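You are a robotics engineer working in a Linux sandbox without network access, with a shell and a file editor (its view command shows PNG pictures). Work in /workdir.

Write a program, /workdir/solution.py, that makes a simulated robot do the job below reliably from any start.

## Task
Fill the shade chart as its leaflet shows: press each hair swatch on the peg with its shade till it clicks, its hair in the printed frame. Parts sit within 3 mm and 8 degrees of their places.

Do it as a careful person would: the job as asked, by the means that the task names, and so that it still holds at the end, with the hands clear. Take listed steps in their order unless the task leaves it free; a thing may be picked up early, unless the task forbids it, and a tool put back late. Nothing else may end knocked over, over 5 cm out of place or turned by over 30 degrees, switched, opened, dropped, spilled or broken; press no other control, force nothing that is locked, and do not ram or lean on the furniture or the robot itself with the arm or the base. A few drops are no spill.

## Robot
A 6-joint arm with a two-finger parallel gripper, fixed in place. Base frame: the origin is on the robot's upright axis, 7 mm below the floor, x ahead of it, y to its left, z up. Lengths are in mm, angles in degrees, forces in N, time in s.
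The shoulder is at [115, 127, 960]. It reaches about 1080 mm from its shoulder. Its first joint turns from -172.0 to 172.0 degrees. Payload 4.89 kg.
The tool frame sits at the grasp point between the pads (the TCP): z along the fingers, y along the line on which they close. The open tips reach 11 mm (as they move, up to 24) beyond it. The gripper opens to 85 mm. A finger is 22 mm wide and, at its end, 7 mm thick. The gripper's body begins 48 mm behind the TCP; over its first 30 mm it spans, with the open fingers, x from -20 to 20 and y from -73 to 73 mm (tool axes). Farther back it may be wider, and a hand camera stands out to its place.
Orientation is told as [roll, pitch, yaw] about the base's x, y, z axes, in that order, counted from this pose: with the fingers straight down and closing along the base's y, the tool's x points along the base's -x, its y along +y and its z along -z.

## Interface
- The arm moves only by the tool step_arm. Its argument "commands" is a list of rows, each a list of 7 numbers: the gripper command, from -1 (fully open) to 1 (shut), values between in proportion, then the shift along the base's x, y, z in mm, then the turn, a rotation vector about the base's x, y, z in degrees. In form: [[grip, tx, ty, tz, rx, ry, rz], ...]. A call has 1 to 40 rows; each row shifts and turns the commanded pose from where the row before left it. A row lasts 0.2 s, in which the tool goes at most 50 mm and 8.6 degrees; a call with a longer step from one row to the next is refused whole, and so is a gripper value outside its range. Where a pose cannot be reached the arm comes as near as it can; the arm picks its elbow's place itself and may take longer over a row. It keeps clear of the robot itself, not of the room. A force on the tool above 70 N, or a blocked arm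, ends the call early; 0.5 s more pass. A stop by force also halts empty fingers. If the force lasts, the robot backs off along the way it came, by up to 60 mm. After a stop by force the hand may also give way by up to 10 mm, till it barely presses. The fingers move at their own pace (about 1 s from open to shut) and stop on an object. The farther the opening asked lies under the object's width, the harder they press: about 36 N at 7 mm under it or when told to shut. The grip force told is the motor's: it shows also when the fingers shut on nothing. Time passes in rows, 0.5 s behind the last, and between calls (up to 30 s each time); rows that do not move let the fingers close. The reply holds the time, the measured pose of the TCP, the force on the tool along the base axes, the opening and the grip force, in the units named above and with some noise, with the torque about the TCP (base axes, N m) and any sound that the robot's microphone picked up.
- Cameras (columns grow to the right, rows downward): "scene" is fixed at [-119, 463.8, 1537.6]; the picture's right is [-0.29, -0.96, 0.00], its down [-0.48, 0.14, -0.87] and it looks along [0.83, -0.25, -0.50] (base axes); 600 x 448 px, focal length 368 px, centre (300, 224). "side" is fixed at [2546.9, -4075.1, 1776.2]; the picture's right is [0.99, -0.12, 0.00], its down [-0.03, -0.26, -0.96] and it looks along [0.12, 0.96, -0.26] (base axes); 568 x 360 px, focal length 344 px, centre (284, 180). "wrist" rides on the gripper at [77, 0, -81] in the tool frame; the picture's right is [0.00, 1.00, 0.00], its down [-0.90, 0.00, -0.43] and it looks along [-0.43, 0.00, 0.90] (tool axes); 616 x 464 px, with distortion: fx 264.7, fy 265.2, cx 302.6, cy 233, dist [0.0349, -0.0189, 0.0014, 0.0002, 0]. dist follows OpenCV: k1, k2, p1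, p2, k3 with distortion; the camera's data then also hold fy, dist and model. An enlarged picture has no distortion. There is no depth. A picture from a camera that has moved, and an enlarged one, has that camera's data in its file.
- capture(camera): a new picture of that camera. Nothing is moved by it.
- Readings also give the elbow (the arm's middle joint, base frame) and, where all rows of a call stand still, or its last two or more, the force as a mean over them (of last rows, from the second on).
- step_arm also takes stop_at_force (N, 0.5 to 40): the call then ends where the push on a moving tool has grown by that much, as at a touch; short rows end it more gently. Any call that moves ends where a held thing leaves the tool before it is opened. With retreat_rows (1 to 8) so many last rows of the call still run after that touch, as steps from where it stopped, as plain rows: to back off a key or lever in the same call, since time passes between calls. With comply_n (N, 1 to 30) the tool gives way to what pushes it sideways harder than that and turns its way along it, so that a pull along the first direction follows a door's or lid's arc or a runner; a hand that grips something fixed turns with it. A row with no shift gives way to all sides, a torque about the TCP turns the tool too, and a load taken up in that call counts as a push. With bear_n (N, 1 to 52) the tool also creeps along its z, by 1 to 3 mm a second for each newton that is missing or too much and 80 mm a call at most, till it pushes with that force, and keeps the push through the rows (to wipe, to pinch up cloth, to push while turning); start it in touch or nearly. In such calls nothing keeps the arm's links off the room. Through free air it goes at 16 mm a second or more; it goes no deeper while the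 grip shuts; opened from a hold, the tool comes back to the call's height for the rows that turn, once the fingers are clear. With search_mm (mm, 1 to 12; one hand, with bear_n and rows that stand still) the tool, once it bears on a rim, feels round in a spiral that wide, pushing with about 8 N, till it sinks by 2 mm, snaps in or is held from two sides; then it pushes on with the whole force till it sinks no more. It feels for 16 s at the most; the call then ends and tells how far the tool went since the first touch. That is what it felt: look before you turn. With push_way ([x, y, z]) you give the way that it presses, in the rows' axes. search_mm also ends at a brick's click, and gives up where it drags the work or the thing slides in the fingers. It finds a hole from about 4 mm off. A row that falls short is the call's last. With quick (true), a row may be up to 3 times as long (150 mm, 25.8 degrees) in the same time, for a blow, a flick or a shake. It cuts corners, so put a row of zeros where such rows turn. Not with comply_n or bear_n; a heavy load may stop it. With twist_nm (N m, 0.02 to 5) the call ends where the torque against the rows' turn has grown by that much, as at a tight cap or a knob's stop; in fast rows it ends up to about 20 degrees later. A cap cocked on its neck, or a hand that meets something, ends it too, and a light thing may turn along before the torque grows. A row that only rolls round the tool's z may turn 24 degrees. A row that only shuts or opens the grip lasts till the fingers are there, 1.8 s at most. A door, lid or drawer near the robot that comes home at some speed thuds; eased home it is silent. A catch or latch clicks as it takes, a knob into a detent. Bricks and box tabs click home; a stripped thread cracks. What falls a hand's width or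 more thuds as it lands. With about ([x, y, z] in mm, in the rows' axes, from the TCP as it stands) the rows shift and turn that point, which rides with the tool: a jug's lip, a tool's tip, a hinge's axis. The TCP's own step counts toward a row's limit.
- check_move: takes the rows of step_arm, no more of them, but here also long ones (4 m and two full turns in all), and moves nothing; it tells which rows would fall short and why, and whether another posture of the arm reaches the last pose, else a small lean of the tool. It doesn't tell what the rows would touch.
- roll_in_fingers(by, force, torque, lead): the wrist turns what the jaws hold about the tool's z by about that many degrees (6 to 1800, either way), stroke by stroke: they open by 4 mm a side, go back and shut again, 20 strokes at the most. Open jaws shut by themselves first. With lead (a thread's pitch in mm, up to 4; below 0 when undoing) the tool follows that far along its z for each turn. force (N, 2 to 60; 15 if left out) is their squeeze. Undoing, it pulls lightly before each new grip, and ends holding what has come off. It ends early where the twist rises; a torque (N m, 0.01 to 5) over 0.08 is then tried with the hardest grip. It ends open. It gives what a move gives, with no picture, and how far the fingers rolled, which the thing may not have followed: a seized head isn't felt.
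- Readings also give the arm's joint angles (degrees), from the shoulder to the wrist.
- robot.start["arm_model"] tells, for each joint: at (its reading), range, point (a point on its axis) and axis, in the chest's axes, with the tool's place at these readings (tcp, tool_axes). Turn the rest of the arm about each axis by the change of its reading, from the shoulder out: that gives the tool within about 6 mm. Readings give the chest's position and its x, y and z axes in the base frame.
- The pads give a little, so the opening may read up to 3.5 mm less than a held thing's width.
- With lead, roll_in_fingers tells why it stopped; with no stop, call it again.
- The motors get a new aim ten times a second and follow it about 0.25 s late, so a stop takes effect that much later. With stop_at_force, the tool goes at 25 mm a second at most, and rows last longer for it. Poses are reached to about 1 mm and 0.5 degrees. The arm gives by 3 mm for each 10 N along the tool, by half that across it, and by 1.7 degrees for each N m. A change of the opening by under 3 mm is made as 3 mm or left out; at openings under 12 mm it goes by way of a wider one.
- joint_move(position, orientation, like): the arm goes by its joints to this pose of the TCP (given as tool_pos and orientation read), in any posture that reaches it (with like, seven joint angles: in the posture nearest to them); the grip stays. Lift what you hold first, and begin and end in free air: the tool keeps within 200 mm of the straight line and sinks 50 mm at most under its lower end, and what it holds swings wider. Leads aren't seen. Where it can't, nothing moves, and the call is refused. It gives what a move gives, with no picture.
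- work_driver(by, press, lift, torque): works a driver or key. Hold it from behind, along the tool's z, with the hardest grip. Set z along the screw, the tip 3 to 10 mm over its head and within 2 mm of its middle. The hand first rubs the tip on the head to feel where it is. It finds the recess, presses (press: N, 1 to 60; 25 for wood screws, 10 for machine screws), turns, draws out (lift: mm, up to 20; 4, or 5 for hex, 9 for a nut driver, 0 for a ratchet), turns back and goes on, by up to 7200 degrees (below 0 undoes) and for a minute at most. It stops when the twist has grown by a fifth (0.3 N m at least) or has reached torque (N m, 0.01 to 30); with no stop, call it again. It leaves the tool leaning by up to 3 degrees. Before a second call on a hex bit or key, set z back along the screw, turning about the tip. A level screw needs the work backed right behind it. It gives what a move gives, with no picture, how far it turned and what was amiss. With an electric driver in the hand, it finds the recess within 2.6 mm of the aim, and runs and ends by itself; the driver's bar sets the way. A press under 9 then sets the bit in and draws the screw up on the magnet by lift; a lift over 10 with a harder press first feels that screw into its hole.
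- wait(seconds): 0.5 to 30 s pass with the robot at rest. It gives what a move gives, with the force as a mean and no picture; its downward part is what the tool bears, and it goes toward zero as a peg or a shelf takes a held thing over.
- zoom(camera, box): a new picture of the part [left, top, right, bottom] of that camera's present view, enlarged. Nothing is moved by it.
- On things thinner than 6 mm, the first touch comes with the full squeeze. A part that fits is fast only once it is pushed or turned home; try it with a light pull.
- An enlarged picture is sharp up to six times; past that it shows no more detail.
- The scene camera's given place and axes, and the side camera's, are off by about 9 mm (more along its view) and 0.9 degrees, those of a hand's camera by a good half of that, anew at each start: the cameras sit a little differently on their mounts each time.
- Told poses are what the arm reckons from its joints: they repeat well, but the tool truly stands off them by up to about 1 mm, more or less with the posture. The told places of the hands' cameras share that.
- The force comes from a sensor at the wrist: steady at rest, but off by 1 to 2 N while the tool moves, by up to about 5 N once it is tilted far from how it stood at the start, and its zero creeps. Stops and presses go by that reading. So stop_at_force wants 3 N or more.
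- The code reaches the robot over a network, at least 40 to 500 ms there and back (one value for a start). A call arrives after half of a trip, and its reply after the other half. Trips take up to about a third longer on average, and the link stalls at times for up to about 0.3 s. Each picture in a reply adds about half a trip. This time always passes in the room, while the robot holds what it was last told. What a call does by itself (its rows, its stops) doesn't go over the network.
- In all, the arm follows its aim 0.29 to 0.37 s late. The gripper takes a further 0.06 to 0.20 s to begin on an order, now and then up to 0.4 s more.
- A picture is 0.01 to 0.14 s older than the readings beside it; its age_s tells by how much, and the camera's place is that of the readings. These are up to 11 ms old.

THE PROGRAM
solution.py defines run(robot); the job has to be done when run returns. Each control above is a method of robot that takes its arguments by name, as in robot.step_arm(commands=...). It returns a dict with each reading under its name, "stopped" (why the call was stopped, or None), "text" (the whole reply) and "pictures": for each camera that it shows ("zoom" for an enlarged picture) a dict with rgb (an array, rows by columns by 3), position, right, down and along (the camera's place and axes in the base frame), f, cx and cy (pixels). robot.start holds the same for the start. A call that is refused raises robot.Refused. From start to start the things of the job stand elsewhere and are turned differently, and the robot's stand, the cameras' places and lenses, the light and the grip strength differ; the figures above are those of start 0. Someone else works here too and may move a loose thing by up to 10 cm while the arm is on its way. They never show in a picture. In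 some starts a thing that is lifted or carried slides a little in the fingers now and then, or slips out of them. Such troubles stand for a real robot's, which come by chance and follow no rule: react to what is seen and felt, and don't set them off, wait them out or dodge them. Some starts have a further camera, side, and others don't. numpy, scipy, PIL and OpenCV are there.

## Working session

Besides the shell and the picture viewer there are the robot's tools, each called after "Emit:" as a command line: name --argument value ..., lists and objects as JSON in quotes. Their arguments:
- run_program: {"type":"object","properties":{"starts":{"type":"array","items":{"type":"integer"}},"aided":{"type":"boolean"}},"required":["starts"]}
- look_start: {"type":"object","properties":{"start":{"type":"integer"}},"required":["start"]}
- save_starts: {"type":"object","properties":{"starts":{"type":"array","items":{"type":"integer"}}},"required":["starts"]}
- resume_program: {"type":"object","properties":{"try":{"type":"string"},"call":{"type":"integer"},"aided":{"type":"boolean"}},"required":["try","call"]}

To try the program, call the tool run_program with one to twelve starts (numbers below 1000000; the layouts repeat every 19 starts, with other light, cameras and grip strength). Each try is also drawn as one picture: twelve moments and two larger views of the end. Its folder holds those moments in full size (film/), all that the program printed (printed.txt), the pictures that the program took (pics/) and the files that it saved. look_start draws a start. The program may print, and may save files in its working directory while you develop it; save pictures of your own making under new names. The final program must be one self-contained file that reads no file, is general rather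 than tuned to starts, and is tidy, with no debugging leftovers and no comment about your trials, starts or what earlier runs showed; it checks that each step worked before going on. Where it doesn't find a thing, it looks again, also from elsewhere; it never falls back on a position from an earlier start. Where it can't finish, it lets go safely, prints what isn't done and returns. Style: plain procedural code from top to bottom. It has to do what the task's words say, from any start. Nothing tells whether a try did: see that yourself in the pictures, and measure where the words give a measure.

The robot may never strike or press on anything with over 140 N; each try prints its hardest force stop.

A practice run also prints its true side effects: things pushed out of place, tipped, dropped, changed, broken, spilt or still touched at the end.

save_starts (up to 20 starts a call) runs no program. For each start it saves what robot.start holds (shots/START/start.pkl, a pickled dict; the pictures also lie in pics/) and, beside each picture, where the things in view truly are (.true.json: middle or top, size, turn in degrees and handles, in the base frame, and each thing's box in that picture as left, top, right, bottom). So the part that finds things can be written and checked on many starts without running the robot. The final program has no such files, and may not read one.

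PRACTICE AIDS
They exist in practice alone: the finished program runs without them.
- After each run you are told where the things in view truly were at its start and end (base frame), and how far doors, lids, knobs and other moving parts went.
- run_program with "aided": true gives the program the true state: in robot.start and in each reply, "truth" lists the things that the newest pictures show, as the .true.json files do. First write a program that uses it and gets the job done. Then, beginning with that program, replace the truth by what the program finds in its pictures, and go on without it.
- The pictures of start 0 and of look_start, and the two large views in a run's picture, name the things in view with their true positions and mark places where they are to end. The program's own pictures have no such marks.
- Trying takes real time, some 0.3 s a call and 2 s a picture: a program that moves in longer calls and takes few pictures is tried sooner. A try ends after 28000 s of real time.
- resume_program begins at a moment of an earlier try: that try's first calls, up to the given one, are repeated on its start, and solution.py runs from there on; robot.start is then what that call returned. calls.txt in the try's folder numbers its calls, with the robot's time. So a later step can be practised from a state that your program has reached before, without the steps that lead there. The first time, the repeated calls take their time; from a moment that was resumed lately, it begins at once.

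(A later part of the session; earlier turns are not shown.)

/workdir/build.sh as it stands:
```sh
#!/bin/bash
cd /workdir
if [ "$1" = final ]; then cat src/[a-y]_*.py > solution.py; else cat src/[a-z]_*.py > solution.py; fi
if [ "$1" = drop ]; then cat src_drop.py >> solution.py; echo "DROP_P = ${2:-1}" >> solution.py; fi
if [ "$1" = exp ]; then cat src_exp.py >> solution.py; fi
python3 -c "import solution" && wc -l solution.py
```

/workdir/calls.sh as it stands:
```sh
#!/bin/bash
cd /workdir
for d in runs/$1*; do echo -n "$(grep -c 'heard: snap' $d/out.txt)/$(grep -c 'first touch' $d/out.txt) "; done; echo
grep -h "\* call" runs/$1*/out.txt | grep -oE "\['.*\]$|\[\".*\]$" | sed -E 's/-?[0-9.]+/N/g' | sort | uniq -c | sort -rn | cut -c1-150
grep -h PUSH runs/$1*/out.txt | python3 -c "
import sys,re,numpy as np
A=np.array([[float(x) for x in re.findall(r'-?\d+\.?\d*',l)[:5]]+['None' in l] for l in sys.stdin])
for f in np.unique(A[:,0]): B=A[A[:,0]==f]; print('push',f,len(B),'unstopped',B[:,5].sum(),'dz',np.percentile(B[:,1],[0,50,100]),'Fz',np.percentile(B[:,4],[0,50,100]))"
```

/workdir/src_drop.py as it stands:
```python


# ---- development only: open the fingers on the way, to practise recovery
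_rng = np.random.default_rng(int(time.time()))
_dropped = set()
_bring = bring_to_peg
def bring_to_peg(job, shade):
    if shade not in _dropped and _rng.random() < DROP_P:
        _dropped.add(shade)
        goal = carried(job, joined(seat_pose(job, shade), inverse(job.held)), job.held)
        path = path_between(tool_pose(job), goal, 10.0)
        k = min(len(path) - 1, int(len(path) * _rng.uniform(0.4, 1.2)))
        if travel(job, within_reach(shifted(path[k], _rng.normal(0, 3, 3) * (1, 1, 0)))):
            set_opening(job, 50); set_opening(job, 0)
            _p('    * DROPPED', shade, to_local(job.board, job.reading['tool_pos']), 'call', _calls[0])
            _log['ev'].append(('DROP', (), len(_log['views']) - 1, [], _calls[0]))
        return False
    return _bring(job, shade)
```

```bash
cd /workdir && sed -n 570,900p solution.py
```

```text
def fit_any_pose(views, middle, angle):
    """The best fit to two views of a swatch that lies any way up, with its hair's middle near a point."""
    loose = np.diag([0.01, 0.01, 0.01, 0.002, 0.002, 0.002])
    rough = best_first(fit_swatch(views, swatch_pose(middle, angle + way, dip, roll), loose, (6.0, 4.0, 2.0))
                       for way in (0, 180) for dip in (-18, 3, 24) for roll in range(0, 360, 45))
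    guesses = [nudged(pose, [0, 0, 0, 0, roll, 0]) for pose, _ in rough[:4] for roll in range(0, 360, 90)]
    return best_first(fit_swatch(views, guess, loose, (4.0, 3.0, 2.0, 1.5, 0.8)) for guess in guesses)[0]


# ---------------------------------------------------------------- moving

def arm_posture(pose):
    """How far the arm stretches for a tool pose, and the angles of its first and last joints."""
    position, axes = pose
    wrist = position - TOOL_LENGTH * axes[:, 2] - ARM_ROOT
    first = bearing(wrist) - np.degrees(np.arcsin(min(1.0, WRIST_SIDE / np.hypot(*wrist[:2]))))
    side = heading(first + 90)
    link = unit(np.cross(axes[:, 2], side))
    stretch = np.linalg.norm(wrist - WRIST_LINK * link - WRIST_SIDE * side)
    return stretch, first, np.degrees(np.arctan2(axes[:, 1] @ link, -axes[:, 0] @ link))


def outward(point):
    return unit((point - ARM_ROOT) * (1, 1, 0))


def within_reach(pose):
    """The pose, drawn toward the robot as far as it has to be."""
    for _ in range(300):
        if arm_posture(pose)[0] <= MAX_STRETCH + 3:
            break
        pose = shifted(pose, -outward(pose[0]))
    return pose


def tool_axes(yaw, lean=(0, 0, 0)):
    return turn(lean) @ turn(UP * yaw) @ FINGERS_DOWN


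def yaw_and_lean(axes):
    pivot = np.cross(-UP, axes[:, 2])
    lean = unit(pivot) * np.degrees(np.arctan2(np.linalg.norm(pivot), -axes[2, 2]))
    return bearing(-turn(-lean) @ axes[:, 0]), lean


def tool_pose(job):
    axes = Rotation.from_euler("xyz", job.reading["orientation"], degrees=True).as_matrix() @ FINGERS_DOWN
    return np.array(job.reading["tool_pos"]), axes


def path_between(start, goal, stride):
    """The poses from start to goal, one to a row, turning the way round that the last joint allows."""
    (yaw_a, lean_a), (yaw_b, lean_b) = yaw_and_lean(start[1]), yaw_and_lean(goal[1])
    (_, first_a, last_a), (_, first_b, last_b) = arm_posture(start), arm_posture(goal)
    swing = (first_b - last_b) - (first_a - last_a)
    swing += wrap(yaw_b - yaw_a - swing)
    rows = 1 + int(max(np.linalg.norm(goal[0] - start[0]) / stride,
                       np.hypot(swing, np.linalg.norm(lean_b - lean_a)) / 7.0))
    between = [within_reach((start[0] + t * (goal[0] - start[0]),
                             tool_axes(yaw_a + t * swing, lean_a + t * (lean_b - lean_a))))
               for t in np.arange(1, rows) / rows]
    return [start, *between, goal]


def send(job, steps, **options):
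    """Run rows of shifts and turns at the present opening. Returns whether all of them ran."""
    grip = 1.0 - 2.0 * job.opening / FULL_OPENING
    rows = [[float(value) for value in (grip, *step)] for step in steps]
    for first in range(0, len(rows), 40):
        job.reading = job.robot.step_arm(commands=rows[first:first + 40], **options)
        for sound in re.findall(r"\b(snap|pop)\b", job.reading["text"]):
            job.clicked = sound == "snap"
        if job.reading["stopped"]:
            return False
    return True


def follow(job, path, **options):
    return send(job, [[*(b[0] - a[0]), *turn_vector(b[1] @ a[1].T)] for a, b in zip(path, path[1:])], **options)


def move(job, goal, stride=40.0, **options):
    return follow(job, path_between(tool_pose(job), goal, stride), **options)


def set_opening(job, opening):
    job.opening = opening
    send(job, [np.zeros(6)])


# ---------------------------------------------------------------- keeping clear

def seat_pose(job, shade):
    return nudged(job.board, [*(PEGS[job.shades.index(shade)] + UP * BLOCK_HALF[2]), 0, 0, 0])


def level_under(job, point):
    on_board = (np.abs(to_local(job.board, point)[:2]) < BOARD_HALF).all()
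    return job.table + BOARD_THICKNESS * on_board


@cache
def finger_points(opening):
    tip = 24.0 - FINGER_LINK + np.sqrt(FINGER_LINK ** 2 - (opening / 2 - 5.9) ** 2)
    pad, backing = box_points([(-11, 0, -20), (11, 7.5, tip)], 5), box_points([(-8, 10, -20), (8, 13, tip - 6)], 5)
    finger = np.vstack([pad, backing]) + (0, opening / 2, 0)
    return np.vstack([finger, finger * (1, -1, 1)])


@cache
def gripper_points():
    return np.vstack([box_points(box, 25) for box in HAND_BOXES])


def hand_points(tool):
    """Points on the hand behind the fingers and on the forearm's end."""
    side = heading(arm_posture(tool)[1] + 90)
    forearm = to_base(tool, -TOOL_LENGTH * UP) - WRIST_LINK * unit(np.cross(tool[1][:, 2], side)) - WRIST_SIDE * side
    return np.vstack([to_base(tool, gripper_points()), circle(forearm - 45 * UP, 60)])


def leaflet_gaps(job, points):
    """How far each point lies from the wedge that the leaflet and its prop take up."""
    if job.leaflet is None:
        return np.full(len(points), np.inf)
    local = to_local(job.leaflet, points)
    return np.maximum(box_gaps(LEAFLET_SIZE * [[-0.5, 0, -1], [0.5, 1, 1]], local),
                      local @ turn([LEAFLET_SLOPE, 0, 0])[:, 2])


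def swatch_gap(swatch, points):
    local = to_local(swatch, points)
    return min(box_gaps(BLOCK_BOX, local).min(), box_gaps(HAIR_BOX, local).min())


def loose_gap(job, points):
    """The least distance of the points from the chart, its pegs and the swatches; ample ones count as 30 mm."""
    points = points[points[:, 2] < job.table + 80]
    if not len(points):
        return 30.0
    on_board = to_local(job.board, points)
    swatches = [*job.loose.values(), *(seat_pose(job, shade) for shade in job.seated)]
    near = [swatch for swatch in swatches if np.abs(points - swatch[0]).max(axis=1).min() < 90]
    return min(30.0, box_gaps(BOARD_BOX, on_board).min(), box_gaps(PEG_BOX, on_board[:, None] - PEGS).min(),
               *(swatch_gap(swatch, points) for swatch in near))


def raised(pose, points, level):
    """The pose, raised as far as brings the points above a level."""
    return shifted(pose, UP * max(level - points[:, 2].min(), 0.0))


def travel(job, goal):
    """Go to a pose above the loose things, round or over the leaflet if that is in the way."""
    start = tool_pose(job)
    low_parts = finger_points(job.opening)
    detours = [(60, 0), (120, 0), (180, 0)]
    if job.held:
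        low_parts = np.vstack([low_parts, to_base(job.held, box_points(SWATCH_BOX))])
    else:
        detours += [(120, 180), (-500, 340)]

    def gap(path):
        return min(leaflet_gaps(job, np.vstack([hand_points(tool), to_base(tool, low_parts)])).min() for tool in path)

    def aside(pose, ahead, above):
        back = job.leaflet[1][:, 1] * max(to_local(job.leaflet, pose[0])[1] + ahead, 0)
        return within_reach(raised(shifted(pose, -back), pose[0][None], job.table + above))

    best = path_between(start, goal, 40.0)
    for detour in detours:
        if gap(best) >= min(30.0, gap([start, goal]) - 2.0):
            break
        stops = [start, aside(start, *detour), aside(goal, *detour), goal]
        path = [start] + [pose for a, b in zip(stops, stops[1:]) for pose in path_between(a, b, 40.0)[1:]]
        best = max(best, path, key=gap)
    return follow(job, best)


# ---------------------------------------------------------------- looking

def vantage(point, distance, swing=0.0, tip=0.0):
    """A tool pose from which the camera sees a point well clear of the fingers.

    The tool is swung from facing outward and tipped forward, and leans outward as far as its reach needs.
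    """
    for lean in range(0, 60, 2):
        axes = tool_axes(bearing(outward(point)) + swing, lean * np.cross(outward(point), UP)) @ turn([0, -tip, 0])
        pose = point - axes @ (CAMERA_PLACE + distance * CLEAR_SIGHT), axes
        if arm_posture(pose)[0] < MAX_STRETCH - 15:
            break
    return pose


def look(job, points=None):
    """A picture from the hand camera, enlarged to just hold the points if any are given."""
    lens = job.robot.start["pictures"]["wrist"]
    size = np.array(lens["rgb"].shape[1::-1])
    low, high = np.zeros(2), size
    if points is not None:
        wide = SimpleNamespace(camera=nudged(joined(tool_pose(job), job.camera), job.mount),
                               f=lens["f"], centre=np.array([lens["cx"], lens["cy"]]))
        pixels = np.clip(project(wide, points), 0, size)
        half = size / 2 * np.clip((np.ptp(pixels, axis=0) / size).max(), 0.2, 1.0)
        middle = np.clip((pixels.min(axis=0) + pixels.max(axis=0)) / 2, half, size - half)
        low, high = middle - half, middle + half
    reply = job.robot.zoom(camera="wrist", box=[round(value) for value in (*low, *high)])
    return make_view(reply["pictures"]["zoom"], job.mount)


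def look_at(job, swatch):
    return look(job, to_base(swatch, box_points(SWATCH_BOX + [[-12, -12, 0], [12, 12, 0]])))


def go_to_see(job, point, distance, swing=0.0, tip=0.0):
    """Go to a vantage of a point; farther off where the hand would be near the leaflet, or low far from the chart."""
    for extra in range(0, 300, 25):
        tool = vantage(point, distance + extra, swing, tip)
        hand = np.vstack([hand_points(tool), to_base(tool, finger_points(job.opening))])
        afield = np.linalg.norm((hand - job.board[0])[:, :2], axis=1) > WORK_RADIUS
        if leaflet_gaps(job, hand).min() > 30 and (hand[afield, 2] > job.table + 300).all():
            break
    return travel(job, tool)


# ---------------------------------------------------------------- finding things

def find_board(job):
    """Look round from high up until the chart shows. Returns whether it did."""
    tool = tool_pose(job)
    move(job, within_reach(raised(tool, tool[0][None], job.table + 380)))
    for radius, level in ((720, 0), (560, 0), (900, 0), (720, -70), (720, 70)):
        for angle in (50, 10, 90, -30):
            point = np.append((ARM_ROOT + radius * heading(angle))[:2], job.table + level + BOARD_THICKNESS)
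            move(job, vantage(point, 510))
            board, score = spot_board(look(job), point, 400, range(0, 360, 5))
            if score > 0.55:
                move(job, vantage(board[0], 480))
                view = look(job, circle(board[0], 260))
                board, score = spot_board(view, board[0], 100, range(0, 360, 3))
                board, lines = fit_board(view, board)
                if score > 0.65 and len(lines[0]) > 60:
                    job.board, job.table = board, board[0][2] - BOARD_THICKNESS
                    return True
    return False


def calibrate(job):
    """View the chart from all sides, for the camera's true mount, the chart's pose and its shades."""
    sightings = []
    for distance, swing, tip in ((260, -80, -15), (240, -60, 20), (260, 0, 0), (240, 60, 20), (260, 80, -15)):
        move(job, vantage(job.board[0], distance, swing, tip))
        view = look(job, to_base(job.board, box_points(BOARD_BOX)))
        board, _ = spot_board(view, job.board[0], 30, [bearing(job.board[1][:, 0])])
        _, lines = fit_board(view, board)
        if len(lines[0]) > 60:
            sightings.append((view, lines))
    if len(sightings) < 4:
        return False
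    mount, board, misfit = solve_mount(sightings, job.board)
    shades, colour_gap = read_shades([view for view, _ in sightings], board)
    if misfit > 0.4 or colour_gap > 0.3:
        return False
    job.mount, job.board, job.table, job.shades = mount, board, board[0][2] - BOARD_THICKNESS, shades
    return True


def track_board(job, view, guess):
    """Update the chart's pose from a view of some of its frames. Returns whether they showed near the guess."""
    board, (marks, _, normals) = fit_board(view, guess)
    if len(marks) < 14 or np.linalg.eigvalsh(normals.T @ normals)[0] < 3:
        return False
    job.board = np.append(board[0][:2], job.board[0][2]), turn(UP * bearing(board[1][:, 0]))
    return True


def locate_board(job):
    """Find the chart anew round its last place. Returns whether it was there."""
    for swing in (0, 40, -40):
        go_to_see(job, job.board[0], 450, swing)
        view = look(job, circle(job.board[0], 300))
        guess, score = spot_board(view, job.board[0], 150, range(0, 360, 2), job.seated)
        if score > 0.6 and track_board(job, look(job, to_base(guess, box_points(BOARD_BOX))), guess):
            return True
    return False


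def find_leaflet(job):
    """Find the leaflet that stands behind the chart, so that the hand can keep clear of it."""
    for swing in (0, 25, -25, 60, -60):
        ahead = heading(bearing(outward(job.board[0])) + swing)
        left = np.cross(UP, ahead)
        middle = job.board[0] + 200 * ahead + 110 * UP
        views = []
        for side in (60, -60):
            move(job, within_reach(shifted(vantage(middle, 430, swing, 20), side * left)))
            views.append(look(job, [middle + 330 * left, middle - 330 * left]))
        job.leaflet = fit_leaflet(stereo_points(views), job.table)
        if job.leaflet:
            return


def table_parts(job):
    """The middles of the parts of the table that are searched, those round the chart first."""
    rings = [(260, angle) for angle in range(60, 301, 60)] + [(0, 0)] + [(480, angle) for angle in range(330, 0, -43)]
    points = [job.board[0] + radius * heading(bearing(outward(job.board[0])) + angle) for radius, angle in rings]
    return [point for point in points if 380 < np.hypot(*(point - ARM_ROOT)[:2]) < 1150]


def likely_hairs(job, view, shade, near, radius, rolls):
    """Up to two (middle, bearing) pairs near a point where a view seems to show hair of a shade, likeliest first."""
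    hairs = []
    for likeness, middle, angle in spot_hairs(view, job.board, np.append(near[:2], job.table + 10), radius, shade):
        printed = leaflet_gaps(job, np.linspace(middle, view.camera[0], 80)).min() < -10
        either_way = [swatch_shade(view, job.board, swatch_pose(middle, angle + way, 0, 0)) for way in (0, 180)]
        if shade in either_way and not printed:
            _, score = fit_resting(view, middle, angle, level_under(job, middle), rolls)
            hairs.append(((middle, angle), likeness + score))
    return [hair for hair, merit in best_first(hairs)[:2] if merit > 1.1]


def note_swatches(job, shades, near, radius):
    """Note the swatches of these shades that lie face up on the table within a radius of a point."""
    wide = look(job, circle(near, radius + 20))
    for shade in shades:
        for middle, angle in likely_hairs(job, wide, shade, near, radius, (0,)):
            close = look(job, circle(middle, 55))
            swatch, score = fit_resting(close, middle, angle, job.table)
            on_table = level_under(job, swatch[0]) == job.table
```

```bash
cd /workdir && ./build.sh && awk '{printf "%s:%s%s ", $1, $2, substr($4,1,1)}' runs/029_start134/calls.txt | cut -c700-
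```

```text
1407 solution.py
.8s 78:154.2s 79:155.6s 80:157.3s 81:160.7s 82:160.9z 83:161.3z 84:163.3s 85:164.7s 86:166.8s 87:169.7s 88:171.2s 89:172.6s 90:174.3s 91:174.5z 92:177.1s 93:177.3z 94:178.7s 95:182.1s 96:183.8s 97:185.4s 98:187.6s 99:187.8z 100:188.1z 101:190.1s 102:191.5s 103:194.0s 104:197.0s 105:198.6s 106:200.2s 107:201.2s 108:201.5z 109:204.1s 110:204.3z 111:205.7s 112:209.2s 113:210.7s 114:212.4s 115:214.7s 116:214.8z 117:215.3z 118:217.3s 119:218.8s 120:221.3s 121:224.1s 122:225.3s 123:226.7s 124:228.4s 125:228.6z 126:233.6s 127:233.8z 128:235.1s 129:238.6s 130:240.0s 131:241.7s 132:246.3s 133:246.5z 134:246.8z 135:248.8s 136:250.3s 137:252.3s 138:255.3s 139:257.0s 140:258.4s 141:260.1s 142:260.4z 143:263.9s 144:264.1z 145:265.4s 146:268.9s 147:270.3s 148:271.9s 149:275.2s 150:275.4z 151:275.7z 152:277.6s 153:279.1s 154:281.1s 155:284.3s 156:286.1s 157:287.6s 158:289.3s 159:289.5z 160:295.8s 161:296.1z 162:297.4s 163:300.9s 164:302.3s 165:304.0s 166:310.3s 167:310.5z 168:310.9z 169:312.8s 170:314.2s 171:316.2s 172:318.9s 173:320.2s 174:321.6s 175:323.3s 176:323.5z 177:328.1s 178:328.3z 179:329.6s 180:333.1s 181:334.7s 182:336.3s 183:340.8s 184:341.0z 185:341.3z 186:343.3s 187:344.7s 188:347.2s 189:349.9s 190:351.2s 191:352.8s 192:354.5s 193:354.7z 194:356.9s 195:357.1z 196:358.4s 197:361.9s 198:363.5s 199:365.2s 200:367.6s 201:367.8z 202:368.1z 203:370.1s 204:371.5s 205:373.9s 206:376.7s 207:377.9s 208:379.3s 209:381.0s 210:381.2z 211:388.4s 212:388.6z 213:389.9s 214:393.4s 215:395.1s 216:396.7s 217:403.8s 218:404.0z 219:404.4z 220:406.4s 221:407.8s 222:410.2s 223:412.9s 224:414.4s 225:416.1s 226:417.9s 227:418.1z 228:420.9s 229:421.1z 230:422.5s 231:425.9s 232:427.6s 233:429.2s 234:432.0s 235:432.2z 236:432.6z 237:434.5s 238:436.0s 239:438.5s 240:441.3s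 241:444.9s 242:446.5s 243:448.0s 244:449.6s 245:449.9z 246:452.4s 247:452.6z 248:453.5z 249:455.2s 250:455.4z 251:455.8z 252:456.1z 253:456.4z 254:456.7z 255:457.0z 256:457.3z 257:457.7z 258:458.0z 259:458.3z 
```

Emit:
run_program --starts '[134]' --aided true

```text
start 134: the program ran to its end; ended at 457 s after 260 calls; force stops 0; side effects: none; picture: runs/030_start134/film.png
truly, at the start (base frame, mm): shade chart board middle [434.0, 782.0, 754.0], turned -3.0 degrees; hair swatch middle [707.0, 696.0, 751.0], turned 61.0 degrees; hair swatch middle [163.0, 886.0, 751.0], turned -45.0 degrees; hair swatch middle [557.0, 604.0, 751.0], turned 45.0 degrees; hair swatch middle [231.0, 661.0, 751.0], turned -129.0 degrees; hair swatch middle [347.0, 634.0, 751.0], turned 76.0 degrees; hair swatch middle [479.0, 579.0, 751.0], turned 172.0 degrees; hair swatch middle [152.0, 787.0, 751.0], turned 123.0 degrees; hair swatch middle [153.0, 630.0, 751.0], turned -29.0 degrees; hair swatch middle [689.0, 595.0, 751.0], turned 133.0 degrees; hair swatch middle [293.0, 574.0, 751.0], turned 59.0 degrees
truly, at the end (base frame, mm): shade chart board middle [434.0, 783.0, 754.0], turned -3.0 degrees; hair swatch middle [336.0, 825.0, 766.0], turned -2.0 degrees; hair swatch middle [386.0, 822.0, 766.0], turned -3.0 degrees; hair swatch middle [435.0, 820.0, 766.0], turned -3.0 degrees; hair swatch middle [485.0, 817.0, 766.0], turned -3.0 degrees; hair swatch middle [536.0, 814.0, 766.0], turned -2.0 degrees; hair swatch middle [331.0, 729.0, 766.0], turned -3.0 degrees; hair swatch middle [381.0, 726.0, 766.0], turned -3.0 degrees; hair swatch middle [431.0, 724.0, 766.0], turned -3.0 degrees; hair swatch middle [480.0, 721.0,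 766.0], turned -3.0 degrees; hair swatch middle [530.0, 718.0, 766.0], turned -3.0 degrees; shade chart leaflet middle [438.0, 1022.0, 875.0], turned -1.0 degrees
The grip on swatch 9G missed.
The chart is filled.
```

```bash
cd /workdir && cat > solution.py <<'E'
def run(robot):
    print([l for l in robot.start["text"].split("\n") if not l.startswith(("joint", "elbow", "chest"))], robot.start["stopped"])
E
```

```text
(no output)
```

Emit:
resume_program --try "029_start134" --call 241

```text
start 134: the program ran to its end; ended at 445 s after 0 calls; force stops 1, the hardest at 86 N; side effects: chart board is still touched; swatch pink is still touched; picture: runs/031_start134/film.png
truly, at the start (base frame, mm): shade chart board middle [434.0, 782.0, 754.0], turned -3.0 degrees; hair swatch middle [707.0, 696.0, 751.0], turned 61.0 degrees; hair swatch middle [163.0, 886.0, 751.0], turned -45.0 degrees; hair swatch middle [557.0, 604.0, 751.0], turned 45.0 degrees; hair swatch middle [231.0, 661.0, 751.0], turned -129.0 degrees; hair swatch middle [347.0, 634.0, 751.0], turned 76.0 degrees; hair swatch middle [479.0, 579.0, 751.0], turned 172.0 degrees; hair swatch middle [152.0, 787.0, 751.0], turned 123.0 degrees; hair swatch middle [153.0, 630.0, 751.0], turned -29.0 degrees; hair swatch middle [689.0, 595.0, 751.0], turned 133.0 degrees; hair swatch middle [293.0, 574.0, 751.0], turned 59.0 degrees
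truly, at the end (base frame, mm): shade chart board middle [434.0, 782.0, 754.0], turned -3.0 degrees; hair swatch middle [336.0, 824.0, 766.0], turned -4.0 degrees; hair swatch middle [386.0, 821.0, 766.0], turned -3.0 degrees; hair swatch middle [436.0, 819.0, 766.0], turned -3.0 degrees; hair swatch middle [485.0, 816.0, 766.0], turned -4.0 degrees; hair swatch middle [535.0, 813.0, 766.0], turned -3.0 degrees; hair swatch middle [331.0, 728.0, 766.0], turned -3.0 degrees; hair swatch middle [381.0, 726.0, 766.0], turned -3.0 degrees; hair swatch middle [431.0, 723.0, 766.0], turned -3.0 degrees; hair swatch middle [481.0, 720.0, 766.0], turned -3.0 degrees; hair swatch middle [531.0, 718.0, 766.0], turned -3.0 degrees; shade chart leaflet middle [438.0, 1022.0, 875.0], turned -1.0 degrees; shampoo refill bottle middle [974.0, 723.0, 802.0], turned 4.0 degrees
['time_s: 444.9', 'tool_pos: [532.0, 743.1, 782.0]', 'orientation: [-0.1, 1.5, 87.2]', 'contact_force: [-1.3, -1.8, 1.9]', 'wrist_torque: [-0.05, 0.0, -0.02]', 'width: 24.0', 'gripper_force: 37.7', 'heard: snap', 'stops so far: 1, the hardest at 86 N', 'stopped in row 15: the force on the tool passed its limit at 86 N (the readings are from after the stop); the commanded pose is now the measured one'] stopped in row 15: the force on the tool passed its limit at 86 N (the readings are from after the stop); the commanded pose is now the measured one
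```

Emit:
resume_program --try "029_start134" --call 240

```text
start 134: the program ran to its end; ended at 441 s after 0 calls; force stops 0; side effects: swatch pink is still touched; picture: runs/032_start134/film.png
truly, at the start (base frame, mm): shade chart board middle [434.0, 782.0, 754.0], turned -3.0 degrees; hair swatch middle [707.0, 696.0, 751.0], turned 61.0 degrees; hair swatch middle [163.0, 886.0, 751.0], turned -45.0 degrees; hair swatch middle [557.0, 604.0, 751.0], turned 45.0 degrees; hair swatch middle [231.0, 661.0, 751.0], turned -129.0 degrees; hair swatch middle [347.0, 634.0, 751.0], turned 76.0 degrees; hair swatch middle [479.0, 579.0, 751.0], turned 172.0 degrees; hair swatch middle [152.0, 787.0, 751.0], turned 123.0 degrees; hair swatch middle [153.0, 630.0, 751.0], turned -29.0 degrees; hair swatch middle [689.0, 595.0, 751.0], turned 133.0 degrees; hair swatch middle [293.0, 574.0, 751.0], turned 59.0 degrees
truly, at the end (base frame, mm): shade chart board middle [434.0, 782.0, 754.0], turned -3.0 degrees; hair swatch middle [336.0, 824.0, 766.0], turned -4.0 degrees; hair swatch middle [386.0, 821.0, 766.0], turned -3.0 degrees; hair swatch middle [436.0, 819.0, 766.0], turned -3.0 degrees; hair swatch middle [485.0, 816.0, 766.0], turned -4.0 degrees; hair swatch middle [535.0, 813.0, 766.0], turned -3.0 degrees; hair swatch middle [331.0, 728.0, 766.0], turned -3.0 degrees; hair swatch middle [381.0, 726.0, 766.0], turned -3.0 degrees; hair swatch middle [431.0, 723.0, 766.0], turned -3.0 degrees; hair swatch middle [481.0, 720.0, 766.0], turned -3.0 degrees; hair swatch middle [531.0, 718.0, 767.0], turned -3.0 degrees; shade chart leaflet middle [438.0, 1022.0, 875.0], turned -1.0 degrees; shampoo refill bottle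 middle [974.0, 723.0, 802.0], turned 4.0 degrees
['time_s: 441.3', 'tool_pos: [532.3, 742.6, 787.6]', 'orientation: [-0.1, 1.6, 86.8]', 'contact_force: [-0.7, -1.2, 2.7]', 'wrist_torque: [0.0, 0.04, 0.01]', 'width: 24.0', 'gripper_force: 37.7', "stopped in row 10: the force on the tool changed by as much as was asked; the commanded pose now lies on the row's line, as far along as the tool got"] stopped in row 10: the force on the tool changed by as much as was asked; the commanded pose now lies on the row's line, as far along as the tool got
```

```bash
cd /workdir && tail -32 runs/030_start134/out.txt | cut -c1-330 | head -5; grep -n -E "PUSH|\* call" runs/030_start134/out.txt | tail -42 | cut -c1-260; for r in 02 01; do ./calls.sh $r 2>/dev/null | tail -4; done
```

```text
  track_board  view78 <[431.7 785.1 758.1] y88.0 up[0. 0. 1.]> -> True [0.0s]
locate_board  -> True [0.7s]
  fit_level view79 <[432.2 748.5 767.1] y87.1 up[0. 0. 1.]> -> (<[432.3 748.6 767. ] y87.4 up[0. 0. 1.]>, 0.99) [0.0s]
  swatch_shade view79 <[433.9 782.4 758.1] y87.1 up[0. 0. 1.]> <[432.3 748.6 767. ] y87.4 up[0. 0. 1.]> -> 5V [0.0s]
shows_seated  5V -> True [0.0s]
239:    * call 69 127.9 [338.1, 849.7, 786.9] [0.2, 1.1, 87.3] [-0.7, 1.1, 1.6] 24.0 37.8 ["stopped in row 9: the force on the tool changed by as much as was asked; the commanded pose now lies on the row's line, as far along as the tool got"]
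240:    PUSH 9 -8.6 [-0.7, 1.1, 1.6] stopped in row 9: the force on
241:    * call 70 130.8 [337.6, 849.8, 785.6] [-0.2, 1.0, 87.3] [-0.1, 1.8, 0.6] 24.0 38.1 ['heard: snap', "stopped in row 10: the force on the tool changed by as much as was asked; the commanded pose now lies on the row's line, as far along as the tool got"]
242:    PUSH 28 -1.3 [-0.1, 1.8, 0.6] stopped in row 10: the force o
257:    * call 86 155.3 [387.5, 846.5, 788.2] [0.0, -0.8, 87.1] [0.1, 0.2, 1.5] 24.0 37.7 ["stopped in row 9: the force on the tool changed by as much as was asked; the commanded pose now lies on the row's line, as far along as the tool got"]
258:    PUSH 9 -8.7 [0.1, 0.2, 1.5] stopped in row 9: the force on
259:    * call 87 158.3 [387.5, 846.7, 787.1] [-0.2, -1.2, 87.2] [-0.4, -0.1, 3.1] 24.0 38.0 ['heard: snap', "stopped in row 11: the force on the tool changed by as much as was asked; the commanded pose now lies on the row's line, as far along as the tool got"
260:    PUSH 28 -1.1 [-0.4, -0.1, 3.1] stopped in row 11: the force o
275:    * call 103 182.6 [437.6, 842.2, 786.8] [-0.1, -3.8, 87.1] [0.1, 0.4, 0.8] 24.0 38.1 ["stopped in row 7: the force on the tool changed by as much as was asked; the commanded pose now lies on the row's line, as far along as the tool got"]
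276:    PUSH 9 -8.4 [0.1, 0.4, 0.8] stopped in row 7: the force on
277:    * call 104 185.4 [437.4, 842.2, 785.3] [-0.1, -4.4, 87.1] [-0.5, 1.4, 1.5] 24.0 37.8 ['heard: snap', "stopped in row 11: the force on the tool changed by as much as was asked; the commanded pose now lies on the row's line, as far along as the tool got"
278:    PUSH 28 -1.5 [-0.5, 1.4, 1.5] stopped in row 11: the force o
332:    * call 138 249.1 [487.6, 837.7, 788.4] [-0.2, -7.2, 87.1] [0.0, 1.1, 1.1] 24.0 37.5 ["stopped in row 9: the force on the tool changed by as much as was asked; the commanded pose now lies on the row's line, as far along as the tool got"]
333:    PUSH 9 -8.6 [0.0, 1.1, 1.1] stopped in row 9: the force on
334:    * call 139 252.0 [487.1, 837.7, 787.1] [-0.3, -7.5, 87.1] [0.1, 0.3, 0.9] 24.0 37.7 ['heard: snap', "stopped in row 11: the force on the tool changed by as much as was asked; the commanded pose now lies on the row's line, as far along as the tool got"]
335:    PUSH 28 -1.3 [0.1, 0.3, 0.9] stopped in row 11: the force o
350:    * call 155 278.2 [537.6, 833.6, 790.2] [0.0, -13.1, 87.2] [0.3, 0.0, 1.7] 24.0 37.7 ["stopped in row 9: the force on the tool changed by as much as was asked; the commanded pose now lies on the row's line, as far along as the tool got"]
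351:    PUSH 9 -7.6 [0.3, 0.0, 1.7] stopped in row 9: the force on
352:    * call 156 281.2 [537.2, 833.3, 788.9] [-0.1, -13.2, 87.3] [-0.1, -1.4, 1.8] 24.0 37.0 ['heard: snap', "stopped in row 12: the force on the tool changed by as much as was asked; the commanded pose now lies on the row's line, as far along as the tool go
353:    PUSH 28 -1.3 [-0.1, -1.4, 1.8] stopped in row 12: the force o
368:    * call 172 314.0 [332.8, 754.3, 786.7] [0.1, 1.7, 87.0] [0.1, 0.0, 0.9] 24.0 38.1 ["stopped in row 9: the force on the tool changed by as much as was asked; the commanded pose now lies on the row's line, as far along as the tool got"]
369:    PUSH 9 -8.0 [0.1, 0.0, 0.9] stopped in row 9: the force on
370:    * call 173 316.6 [332.5, 754.0, 785.2] [0.0, 1.7, 87.0] [-0.6, 0.1, 2.6] 24.0 37.8 ['heard: snap', "stopped in row 10: the force on the tool changed by as much as was asked; the commanded pose now lies on the row's line, as far along as the tool got"]
371:    PUSH 28 -1.5 [-0.6, 0.1, 2.6] stopped in row 10: the force o
386:    * call 189 345.5 [382.7, 751.1, 787.3] [-0.2, 2.0, 87.2] [0.2, 0.6, 1.3] 24.0 38.3 ["stopped in row 10: the force on the tool changed by as much as was asked; the commanded pose now lies on the row's line, as far along as the tool got"]
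387:    PUSH 9 -9.1 [0.2, 0.6, 1.3] stopped in row 10: the force o
388:    * call 190 348.0 [382.5, 750.8, 785.7] [-0.2, 1.7, 87.1] [0.5, 0.3, 0.7] 24.0 37.9 ['heard: snap', "stopped in row 9: the force on the tool changed by as much as was asked; the commanded pose now lies on the row's line, as far along as the tool got"]
389:    PUSH 28 -1.6 [0.5, 0.3, 0.7] stopped in row 9: the force on
404:    * call 206 371.7 [432.7, 748.9, 788.0] [0.2, 1.6, 87.1] [-0.2, 0.2, 1.0] 24.0 37.3 ["stopped in row 9: the force on the tool changed by as much as was asked; the commanded pose now lies on the row's line, as far along as the tool got"]
405:    PUSH 9 -7.5 [-0.2, 0.2, 1.0] stopped in row 9: the force on
406:    * call 207 374.4 [432.4, 748.8, 786.6] [0.2, 1.6, 87.1] [-1.4, -0.4, 1.8] 24.0 38.3 ['heard: snap', "stopped in row 10: the force on the tool changed by as much as was asked; the commanded pose now lies on the row's line, as far along as the tool got"]
407:    PUSH 28 -1.4 [-1.4, -0.4, 1.8] stopped in row 10: the force o
422:    * call 223 407.2 [482.6, 746.1, 791.6] [0.1, 1.8, 87.0] [-1.2, 0.7, -1.1] 24.0 38.2 ["stopped in row 7: the force on the tool changed by as much as was asked; the commanded pose now lies on the row's line, as far along as the tool got"]
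423:    PUSH 9 -5.5 [-1.2, 0.7, -1.1] stopped in row 7: the force on
424:    * call 224 413.2 [482.1, 748.2, 787.8] [0.1, 2.8, 87.4] [0.4, -0.4, 1.2] 24.0 37.8 ['the tool went since the first touch: [-0.4, 2.3, 0.2]', 'stopped in row 8: it sank and bears again, or is held from two sides; the commanded pose is now the measured o
425:    * call 225 415.9 [482.3, 748.0, 786.1] [0.0, 2.5, 87.3] [-1.5, -3.3, 2.9] 24.0 37.7 ['heard: snap', "stopped in row 10: the force on the tool changed by as much as was asked; the commanded pose now lies on the row's line, as far along as the tool got"]
426:    PUSH 28 -1.7 [-1.5, -3.3, 2.9] stopped in row 10: the force o
441:    * call 241 441.1 [532.0, 743.5, 788.1] [0.0, 2.0, 87.2] [0.3, 0.6, 1.0] 24.0 37.7 ["stopped in row 9: the force on the tool changed by as much as was asked; the commanded pose now lies on the row's line, as far along as the tool got"]
442:    PUSH 9 -8.1 [0.3, 0.6, 1.0] stopped in row 9: the force on
443:    * call 242 444.0 [532.0, 743.6, 787.0] [0.0, 1.9, 87.2] [0.8, 0.3, 1.4] 24.0 37.7 ['heard: snap', "stopped in row 11: the force on the tool changed by as much as was asked; the commanded pose now lies on the row's line, as far along as the tool got"]
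444:    PUSH 28 -1.1 [0.8, 0.3, 1.4] stopped in row 11: the force o
      1 ['out of reach, approached as far as the arm can: row N (row N: joint N at its end (N is at the shoulder); short by N mm and N degrees)']
push 9.0 290 unstopped 0.0 dz [-11.3  -8.4  -0.2] Fz [-8.7  1.1  3.4]
push 28.0 284 unstopped 0.0 dz [-2.4 -1.3  0. ] Fz [-1.2   2.55  5.9 ]
push 40.0 2 unstopped 0.0 dz [-4.   -2.65 -1.3 ] Fz [1.9  2.05 2.2 ]
      4 ['the tool went since the first touch: [N, N, N]', 'heard: snap', 'stops so far: N, the hardest at N N', 'stopped in row N: it sank and bears 
      4 ['heard: snap', 'stops so far: N, the hardest at N N', 'stopped in row N: the force on the tool passed its limit at N N (the readings are from
      2 ['heard: pop']
      1 ['stops so far: N, the hardest at N N', 'stopped in row N: the force on the tool passed its limit at N N (the readings are from after the stop
```

```bash
cd /workdir && cat > solution.py <<'E'
def run(robot):
    print(robot.start["tool_pos"], robot.start["contact_force"], robot.start["stopped"])
    for i in range(17):
        r = robot.step_arm(commands=[[1,0,0,-1.0,0,0,0],[1,0,0,0,0,0,0],[1,0,0,0,0,0,0]])
        print(i, r["tool_pos"], r["contact_force"], r["wrist_torque"], [l for l in r["text"].split("\n") if l.startswith(("heard","stop"))])
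        if r["stopped"]: break
E
```

```text
(no output)
```

Emit:
resume_program --try "029_start134" --call 239

```text
start 134: the program ran to its end; ended at 463 s after 17 calls; force stops 0; side effects: swatch pink is still touched; picture: runs/033_start134/film.png
truly, at the start (base frame, mm): shade chart board middle [434.0, 782.0, 754.0], turned -3.0 degrees; hair swatch middle [707.0, 696.0, 751.0], turned 61.0 degrees; hair swatch middle [163.0, 886.0, 751.0], turned -45.0 degrees; hair swatch middle [557.0, 604.0, 751.0], turned 45.0 degrees; hair swatch middle [231.0, 661.0, 751.0], turned -129.0 degrees; hair swatch middle [347.0, 634.0, 751.0], turned 76.0 degrees; hair swatch middle [479.0, 579.0, 751.0], turned 172.0 degrees; hair swatch middle [152.0, 787.0, 751.0], turned 123.0 degrees; hair swatch middle [153.0, 630.0, 751.0], turned -29.0 degrees; hair swatch middle [689.0, 595.0, 751.0], turned 133.0 degrees; hair swatch middle [293.0, 574.0, 751.0], turned 59.0 degrees
truly, at the end (base frame, mm): shade chart board middle [434.0, 782.0, 754.0], turned -3.0 degrees; hair swatch middle [336.0, 824.0, 766.0], turned -4.0 degrees; hair swatch middle [386.0, 821.0, 766.0], turned -3.0 degrees; hair swatch middle [436.0, 819.0, 766.0], turned -3.0 degrees; hair swatch middle [485.0, 816.0, 766.0], turned -4.0 degrees; hair swatch middle [535.0, 814.0, 766.0], turned -3.0 degrees; hair swatch middle [331.0, 728.0, 766.0], turned -3.0 degrees; hair swatch middle [381.0, 726.0, 766.0], turned -3.0 degrees; hair swatch middle [431.0, 723.0, 766.0], turned -3.0 degrees; hair swatch middle [481.0, 720.0, 766.0], turned -3.0 degrees; hair swatch middle [531.0, 718.0, 766.0], turned -3.0 degrees; shade chart leaflet middle [438.0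, 1022.0, 875.0], turned -1.0 degrees; shampoo refill bottle middle [974.0, 723.0, 802.0], turned 4.0 degrees
[532.1, 742.6, 787.7] [-0.2, -0.2, 1.0] stopped in row 9: the force on the tool changed by as much as was asked; the commanded pose now lies on the row's line, as far along as the tool got
0 [532.1, 742.7, 787.7] [0.3, 0.1, 2.6] [0.03, 0.01, 0.01] []
1 [532.2, 742.8, 787.6] [-0.1, -0.3, 4.3] [0.06, -0.03, 0.02] []
2 [532.0, 742.5, 787.6] [0.5, 0.3, 5.6] [0.03, 0.01, 0.02] []
3 [532.2, 742.7, 787.6] [-0.4, -0.7, 7.5] [0.03, 0.01, 0.01] []
4 [532.2, 742.7, 787.5] [0.1, -0.1, 9.2] [0.07, 0.0, 0.01] []
5 [532.3, 742.7, 787.5] [-0.1, 0.1, 10.7] [0.01, 0.0, 0.02] []
6 [532.3, 742.7, 787.5] [-0.4, -0.6, 12.4] [0.03, 0.02, 0.01] []
7 [532.4, 742.7, 787.5] [-0.6, -1.1, 14.3] [0.03, 0.05, 0.02] []
8 [532.4, 742.7, 787.5] [-1.2, -1.6, 15.8] [0.02, 0.03, 0.01] []
9 [532.4, 742.7, 787.4] [-1.7, -2.0, 17.7] [-0.01, 0.02, 0.01] []
10 [532.4, 742.7, 787.4] [-2.0, -2.2, 19.3] [-0.04, 0.05, 0.02] []
11 [532.4, 742.7, 787.4] [-2.0, -2.9, 21.3] [-0.02, 0.09, 0.01] []
12 [532.4, 742.7, 787.4] [-2.6, -3.2, 22.7] [-0.06, 0.07, 0.01] []
13 [532.4, 742.7, 787.4] [-3.2, -3.9, 24.7] [-0.03, 0.06, 0.0] []
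14 [532.4, 742.7, 787.3] [-3.2, -4.0, 26.4] [-0.09, 0.1, -0.01] []
15 [532.4, 742.7, 787.3] [-3.6, -4.6, 27.8] [-0.08, 0.11, -0.01] []
16 [532.4, 742.5, 786.1] [-5.2, -6.1, 28.5] [-0.07, 0.08, 0.02] ['heard: snap']
```

```bash
cd /workdir && cat > solution.py <<'E'
def run(robot):
    robot.step_arm(commands=[[1,0,0,-1.0,0,0,0]]*16)
    for i in range(14):
        r = robot.step_arm(commands=[[1,0,0,-1.0,0,0,0],[1,0,0,0,0,0,0],[1,0,0,0,0,0,0]])
        print(i, r["tool_pos"], r["contact_force"], [l[:60] for l in r["text"].split("\n") if l.startswith(("heard","stop"))])
        if r["stopped"] or r["tool_pos"][2] < 783: break
E
```

```text
(no output)
```

Emit:
resume_program --try "029_start134" --call 239

```text
start 134: the program ran to its end; ended at 457 s after 11 calls; force stops 0; side effects: swatch pink is still touched; picture: runs/034_start134/film.png
truly, at the start (base frame, mm): shade chart board middle [434.0, 782.0, 754.0], turned -3.0 degrees; hair swatch middle [707.0, 696.0, 751.0], turned 61.0 degrees; hair swatch middle [163.0, 886.0, 751.0], turned -45.0 degrees; hair swatch middle [557.0, 604.0, 751.0], turned 45.0 degrees; hair swatch middle [231.0, 661.0, 751.0], turned -129.0 degrees; hair swatch middle [347.0, 634.0, 751.0], turned 76.0 degrees; hair swatch middle [479.0, 579.0, 751.0], turned 172.0 degrees; hair swatch middle [152.0, 787.0, 751.0], turned 123.0 degrees; hair swatch middle [153.0, 630.0, 751.0], turned -29.0 degrees; hair swatch middle [689.0, 595.0, 751.0], turned 133.0 degrees; hair swatch middle [293.0, 574.0, 751.0], turned 59.0 degrees
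truly, at the end (base frame, mm): shade chart board middle [434.0, 782.0, 754.0], turned -3.0 degrees; hair swatch middle [336.0, 824.0, 766.0], turned -4.0 degrees; hair swatch middle [386.0, 821.0, 766.0], turned -3.0 degrees; hair swatch middle [436.0, 819.0, 766.0], turned -3.0 degrees; hair swatch middle [485.0, 816.0, 766.0], turned -4.0 degrees; hair swatch middle [535.0, 814.0, 766.0], turned -3.0 degrees; hair swatch middle [331.0, 728.0, 766.0], turned -3.0 degrees; hair swatch middle [381.0, 726.0, 766.0], turned -3.0 degrees; hair swatch middle [431.0, 723.0, 766.0], turned -3.0 degrees; hair swatch middle [481.0, 720.0, 766.0], turned -3.0 degrees; hair swatch middle [531.0, 718.0, 766.0], turned -3.0 degrees; shade chart leaflet middle [438.0, 1022.0, 875.0], turned -1.0 degrees; shampoo refill bottle middle [974.0, 723.0, 802.0], turned 4.0 degrees
0 [532.4, 742.7, 787.3] [-4.4, -5.2, 29.3] []
1 [532.4, 742.6, 786.3] [-5.4, -6.1, 29.7] ['heard: snap']
2 [532.4, 742.7, 786.3] [-6.4, -8.1, 31.9] []
3 [532.4, 742.7, 786.2] [-6.7, -8.3, 33.7] []
4 [532.4, 742.7, 786.1] [-7.0, -8.8, 35.0] []
5 [532.3, 742.7, 785.4] [-7.1, -8.6, 35.8] []
6 [532.3, 742.8, 784.9] [-7.2, -8.8, 36.0] []
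7 [532.3, 743.1, 783.6] [-7.1, -8.8, 36.0] []
8 [532.3, 743.1, 783.4] [-5.5, -6.8, 35.8] []
9 [532.1, 743.1, 782.6] [-5.8, -6.3, 36.8] []
```

```bash
cd /workdir && for f in runs/0[012]*/out.txt runs/030*/out.txt; do g=$(grep -h "heard: snap" $f | head -3 | grep -oE "\] [0-9.]+ [0-9.]+ \[" | awk '{print $3}' | tr '\n' ' '); n=$(grep -c "PUSH 40" $f); echo "$(echo $f | cut -d/ -f2 | cut -d_ -f2) $g p40=$n"; done | sort -u -k1,1 | awk '{printf "%s %s %s; ", substr($1,6), $2, $NF}'; grep -l "PUSH 40" runs/*/out.txt; grep -h -B6 "PUSH 40" runs/02*/out.txt | cut -c1-170
```

```text
0 p40=0 p40=0; 1 33.6 p40=0; 10 39.4 p40=0; 103 41.9 p40=0; 106 34.0 p40=0; 11 34.5 p40=0; 12 28.4 p40=0; 13 38.8 p40=0; 134 38.1 p40=0; 14 35.6 p40=0; 15 43.7 p40=0; 16 42.3 p40=0; 17 37.7 p40=0; 18 37.0 p40=0; 2 p40=0 p40=0; 20 33.9 p40=0; 21 32.9 p40=0; 23 36.5 p40=0; 24 32.0 p40=0; 25 36.4 p40=0; 26 42.9 p40=0; 27 36.9 p40=0; 28 42.1 p40=0; 29 37.4 p40=0; 3 39.5 p40=0; 30 30.8 p40=0; 31 42.8 p40=0; 32 38.9 p40=0; 36 35.7 p40=0; 37 29.7 p40=0; 39 30.5 p40=0; 4 38.7 p40=0; 40 34.3 p40=0; 42 35.0 p40=0; 43 28.8 p40=0; 44 41.0 p40=0; 46 37.3 p40=0; 47 31.9 p40=0; 49 31.1 p40=0; 5 p40=0 p40=0; 50 37.7 p40=0; 51 37.7 p40=0; 53 37.7 p40=0; 54 36.2 p40=1; 55 40.0 p40=0; 56 44.6 p40=0; 6 43.9 p40=0; 60 37.5 p40=0; 64 32.8 p40=0; 7 p40=0 p40=0; 8 35.2 p40=0; 9 39.7 p40=0; runs/020_start31/out.txt
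runs/023_start54/out.txt
  bring_to_peg  6C -> True [0.1s]
    * call 126 224.6 [399.3, 828.4, 783.7] [0.3, 1.6, 82.0] [-0.7, 0.6, -0.1] 24.0 42.6 ["stopped in row 9: the force on the tool changed by as much as was asked; the com
    PUSH 9 -7.5 [-0.7, 0.6, -0.1] stopped in row 9: the force on
    * call 127 227.4 [399.2, 828.5, 783.6] [0.1, 1.5, 82.0] [-1.6, -0.4, 2.2] 24.0 42.7 ["stopped in row 10: the force on the tool changed by as much as was asked; the co
    PUSH 28 -0.1 [-1.6, -0.4, 2.2] stopped in row 10: the force o
    * call 128 231.0 [399.0, 828.2, 782.3] [0.1, 1.7, 82.0] [-3.0, -0.5, 2.2] 24.0 42.6 ['heard: snap', "stopped in row 15: the force on the tool changed by as much as wa
    PUSH 40 -1.3 [-3.0, -0.5, 2.2] stopped in row 15: the force o
--
  bring_to_peg  1N -> True [0.1s]
    * call 74 120.3 [151.8, 730.1, 796.4] [-0.1, 1.5, 91.5] [-0.4, 0.3, 0.8] 24.0 35.4 ["stopped in row 7: the force on the tool changed by as much as was asked; the comm
    PUSH 9 -8.5 [-0.4, 0.3, 0.8] stopped in row 7: the force on
    * call 75 122.8 [151.7, 730.8, 795.9] [-0.1, 1.4, 91.5] [-0.5, -0.6, 2.9] 24.0 35.4 ["stopped in row 9: the force on the tool changed by as much as was asked; the com
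    PUSH 28 -0.5 [-0.5, -0.6, 2.9] stopped in row 9: the force on
    * call 76 126.4 [151.6, 731.4, 791.9] [-0.2, 1.1, 91.6] [-0.7, -0.5, 1.9] 24.0 36.2 ['heard: snap', "stopped in row 14: the force on the tool changed by as much as wa
    PUSH 40 -4.0 [-0.7, -0.5, 1.9] stopped in row 14: the force o
```

```bash
cd /workdir && cat > solution.py <<'E'
def run(robot):
    def go(rows, **k):
        r = robot.step_arm(commands=rows, **k)
        print(r["tool_pos"], r["contact_force"], r["width"], [l[:90] for l in r["text"].split("\n") if l.startswith(("heard","stop"))])
        return r
    g = 1 - 2*32/85
    go([[g,0,0,0,0,0,0]])
    go([[g,0,0,10,0,0,0]]*2)
    go([[1,0,0,0,0,0,0]])
    go([[1,0,0,-1,0,0,0]]*14, stop_at_force=5)
    for f in (34, 40):
        go([[1,0,0,-1.9,0,0,0]]*16, stop_at_force=f)
    go([[1,0,0,10,0,0,0]]*2)
E
```

```text
(no output)
```

Emit:
resume_program --try "029_start134" --call 240

```text
start 134: the program ran to its end; ended at 456 s after 7 calls; force stops 0; side effects: none; picture: runs/035_start134/film.png
truly, at the start (base frame, mm): shade chart board middle [434.0, 782.0, 754.0], turned -3.0 degrees; hair swatch middle [707.0, 696.0, 751.0], turned 61.0 degrees; hair swatch middle [163.0, 886.0, 751.0], turned -45.0 degrees; hair swatch middle [557.0, 604.0, 751.0], turned 45.0 degrees; hair swatch middle [231.0, 661.0, 751.0], turned -129.0 degrees; hair swatch middle [347.0, 634.0, 751.0], turned 76.0 degrees; hair swatch middle [479.0, 579.0, 751.0], turned 172.0 degrees; hair swatch middle [152.0, 787.0, 751.0], turned 123.0 degrees; hair swatch middle [153.0, 630.0, 751.0], turned -29.0 degrees; hair swatch middle [689.0, 595.0, 751.0], turned 133.0 degrees; hair swatch middle [293.0, 574.0, 751.0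], turned 59.0 degrees
truly, at the end (base frame, mm): shade chart board middle [434.0, 782.0, 754.0], turned -3.0 degrees; hair swatch middle [336.0, 824.0, 766.0], turned -4.0 degrees; hair swatch middle [386.0, 821.0, 766.0], turned -3.0 degrees; hair swatch middle [436.0, 819.0, 766.0], turned -3.0 degrees; hair swatch middle [485.0, 816.0, 766.0], turned -4.0 degrees; hair swatch middle [535.0, 813.0, 766.0], turned -3.0 degrees; hair swatch middle [331.0, 728.0, 766.0], turned -3.0 degrees; hair swatch middle [381.0, 726.0, 766.0], turned -3.0 degrees; hair swatch middle [431.0, 723.0, 766.0], turned -3.0 degrees; hair swatch middle [481.0, 720.0, 766.0], turned -3.0 degrees; hair swatch middle [530.0, 718.0, 766.0], turned -3.0 degrees; shade chart leaflet middle [438.0, 1022.0, 875.0], turned -1.0 degrees; shampoo refill bottle middle [974.0, 723.0, 802.0], turned 4.0 degrees
[532.0, 741.7, 786.3] [-0.2, 0.5, -0.2] 32.0 []
[532.1, 742.1, 806.5] [-0.2, -0.1, -0.6] 32.0 []
[532.1, 742.2, 806.3] [-0.3, 0.0, -0.8] 0.0 []
[532.3, 742.5, 801.3] [-0.3, 0.1, 1.0] 0.0 ['stopped in row 10: the force on the tool changed by as much as was asked; the commanded po']
[532.2, 742.5, 799.9] [-0.8, -1.6, 2.7] 0.0 ['heard: snap', 'stopped in row 13: the force on the tool changed by as much as was asked; the commanded po']
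[532.6, 742.6, 799.9] [-0.9, -0.2, 2.2] 0.0 ['stopped in row 14: the force on the tool changed by as much as was asked; the commanded po']
[532.3, 742.6, 818.5] [-0.1, 0.7, -0.4] 0.0 []
```

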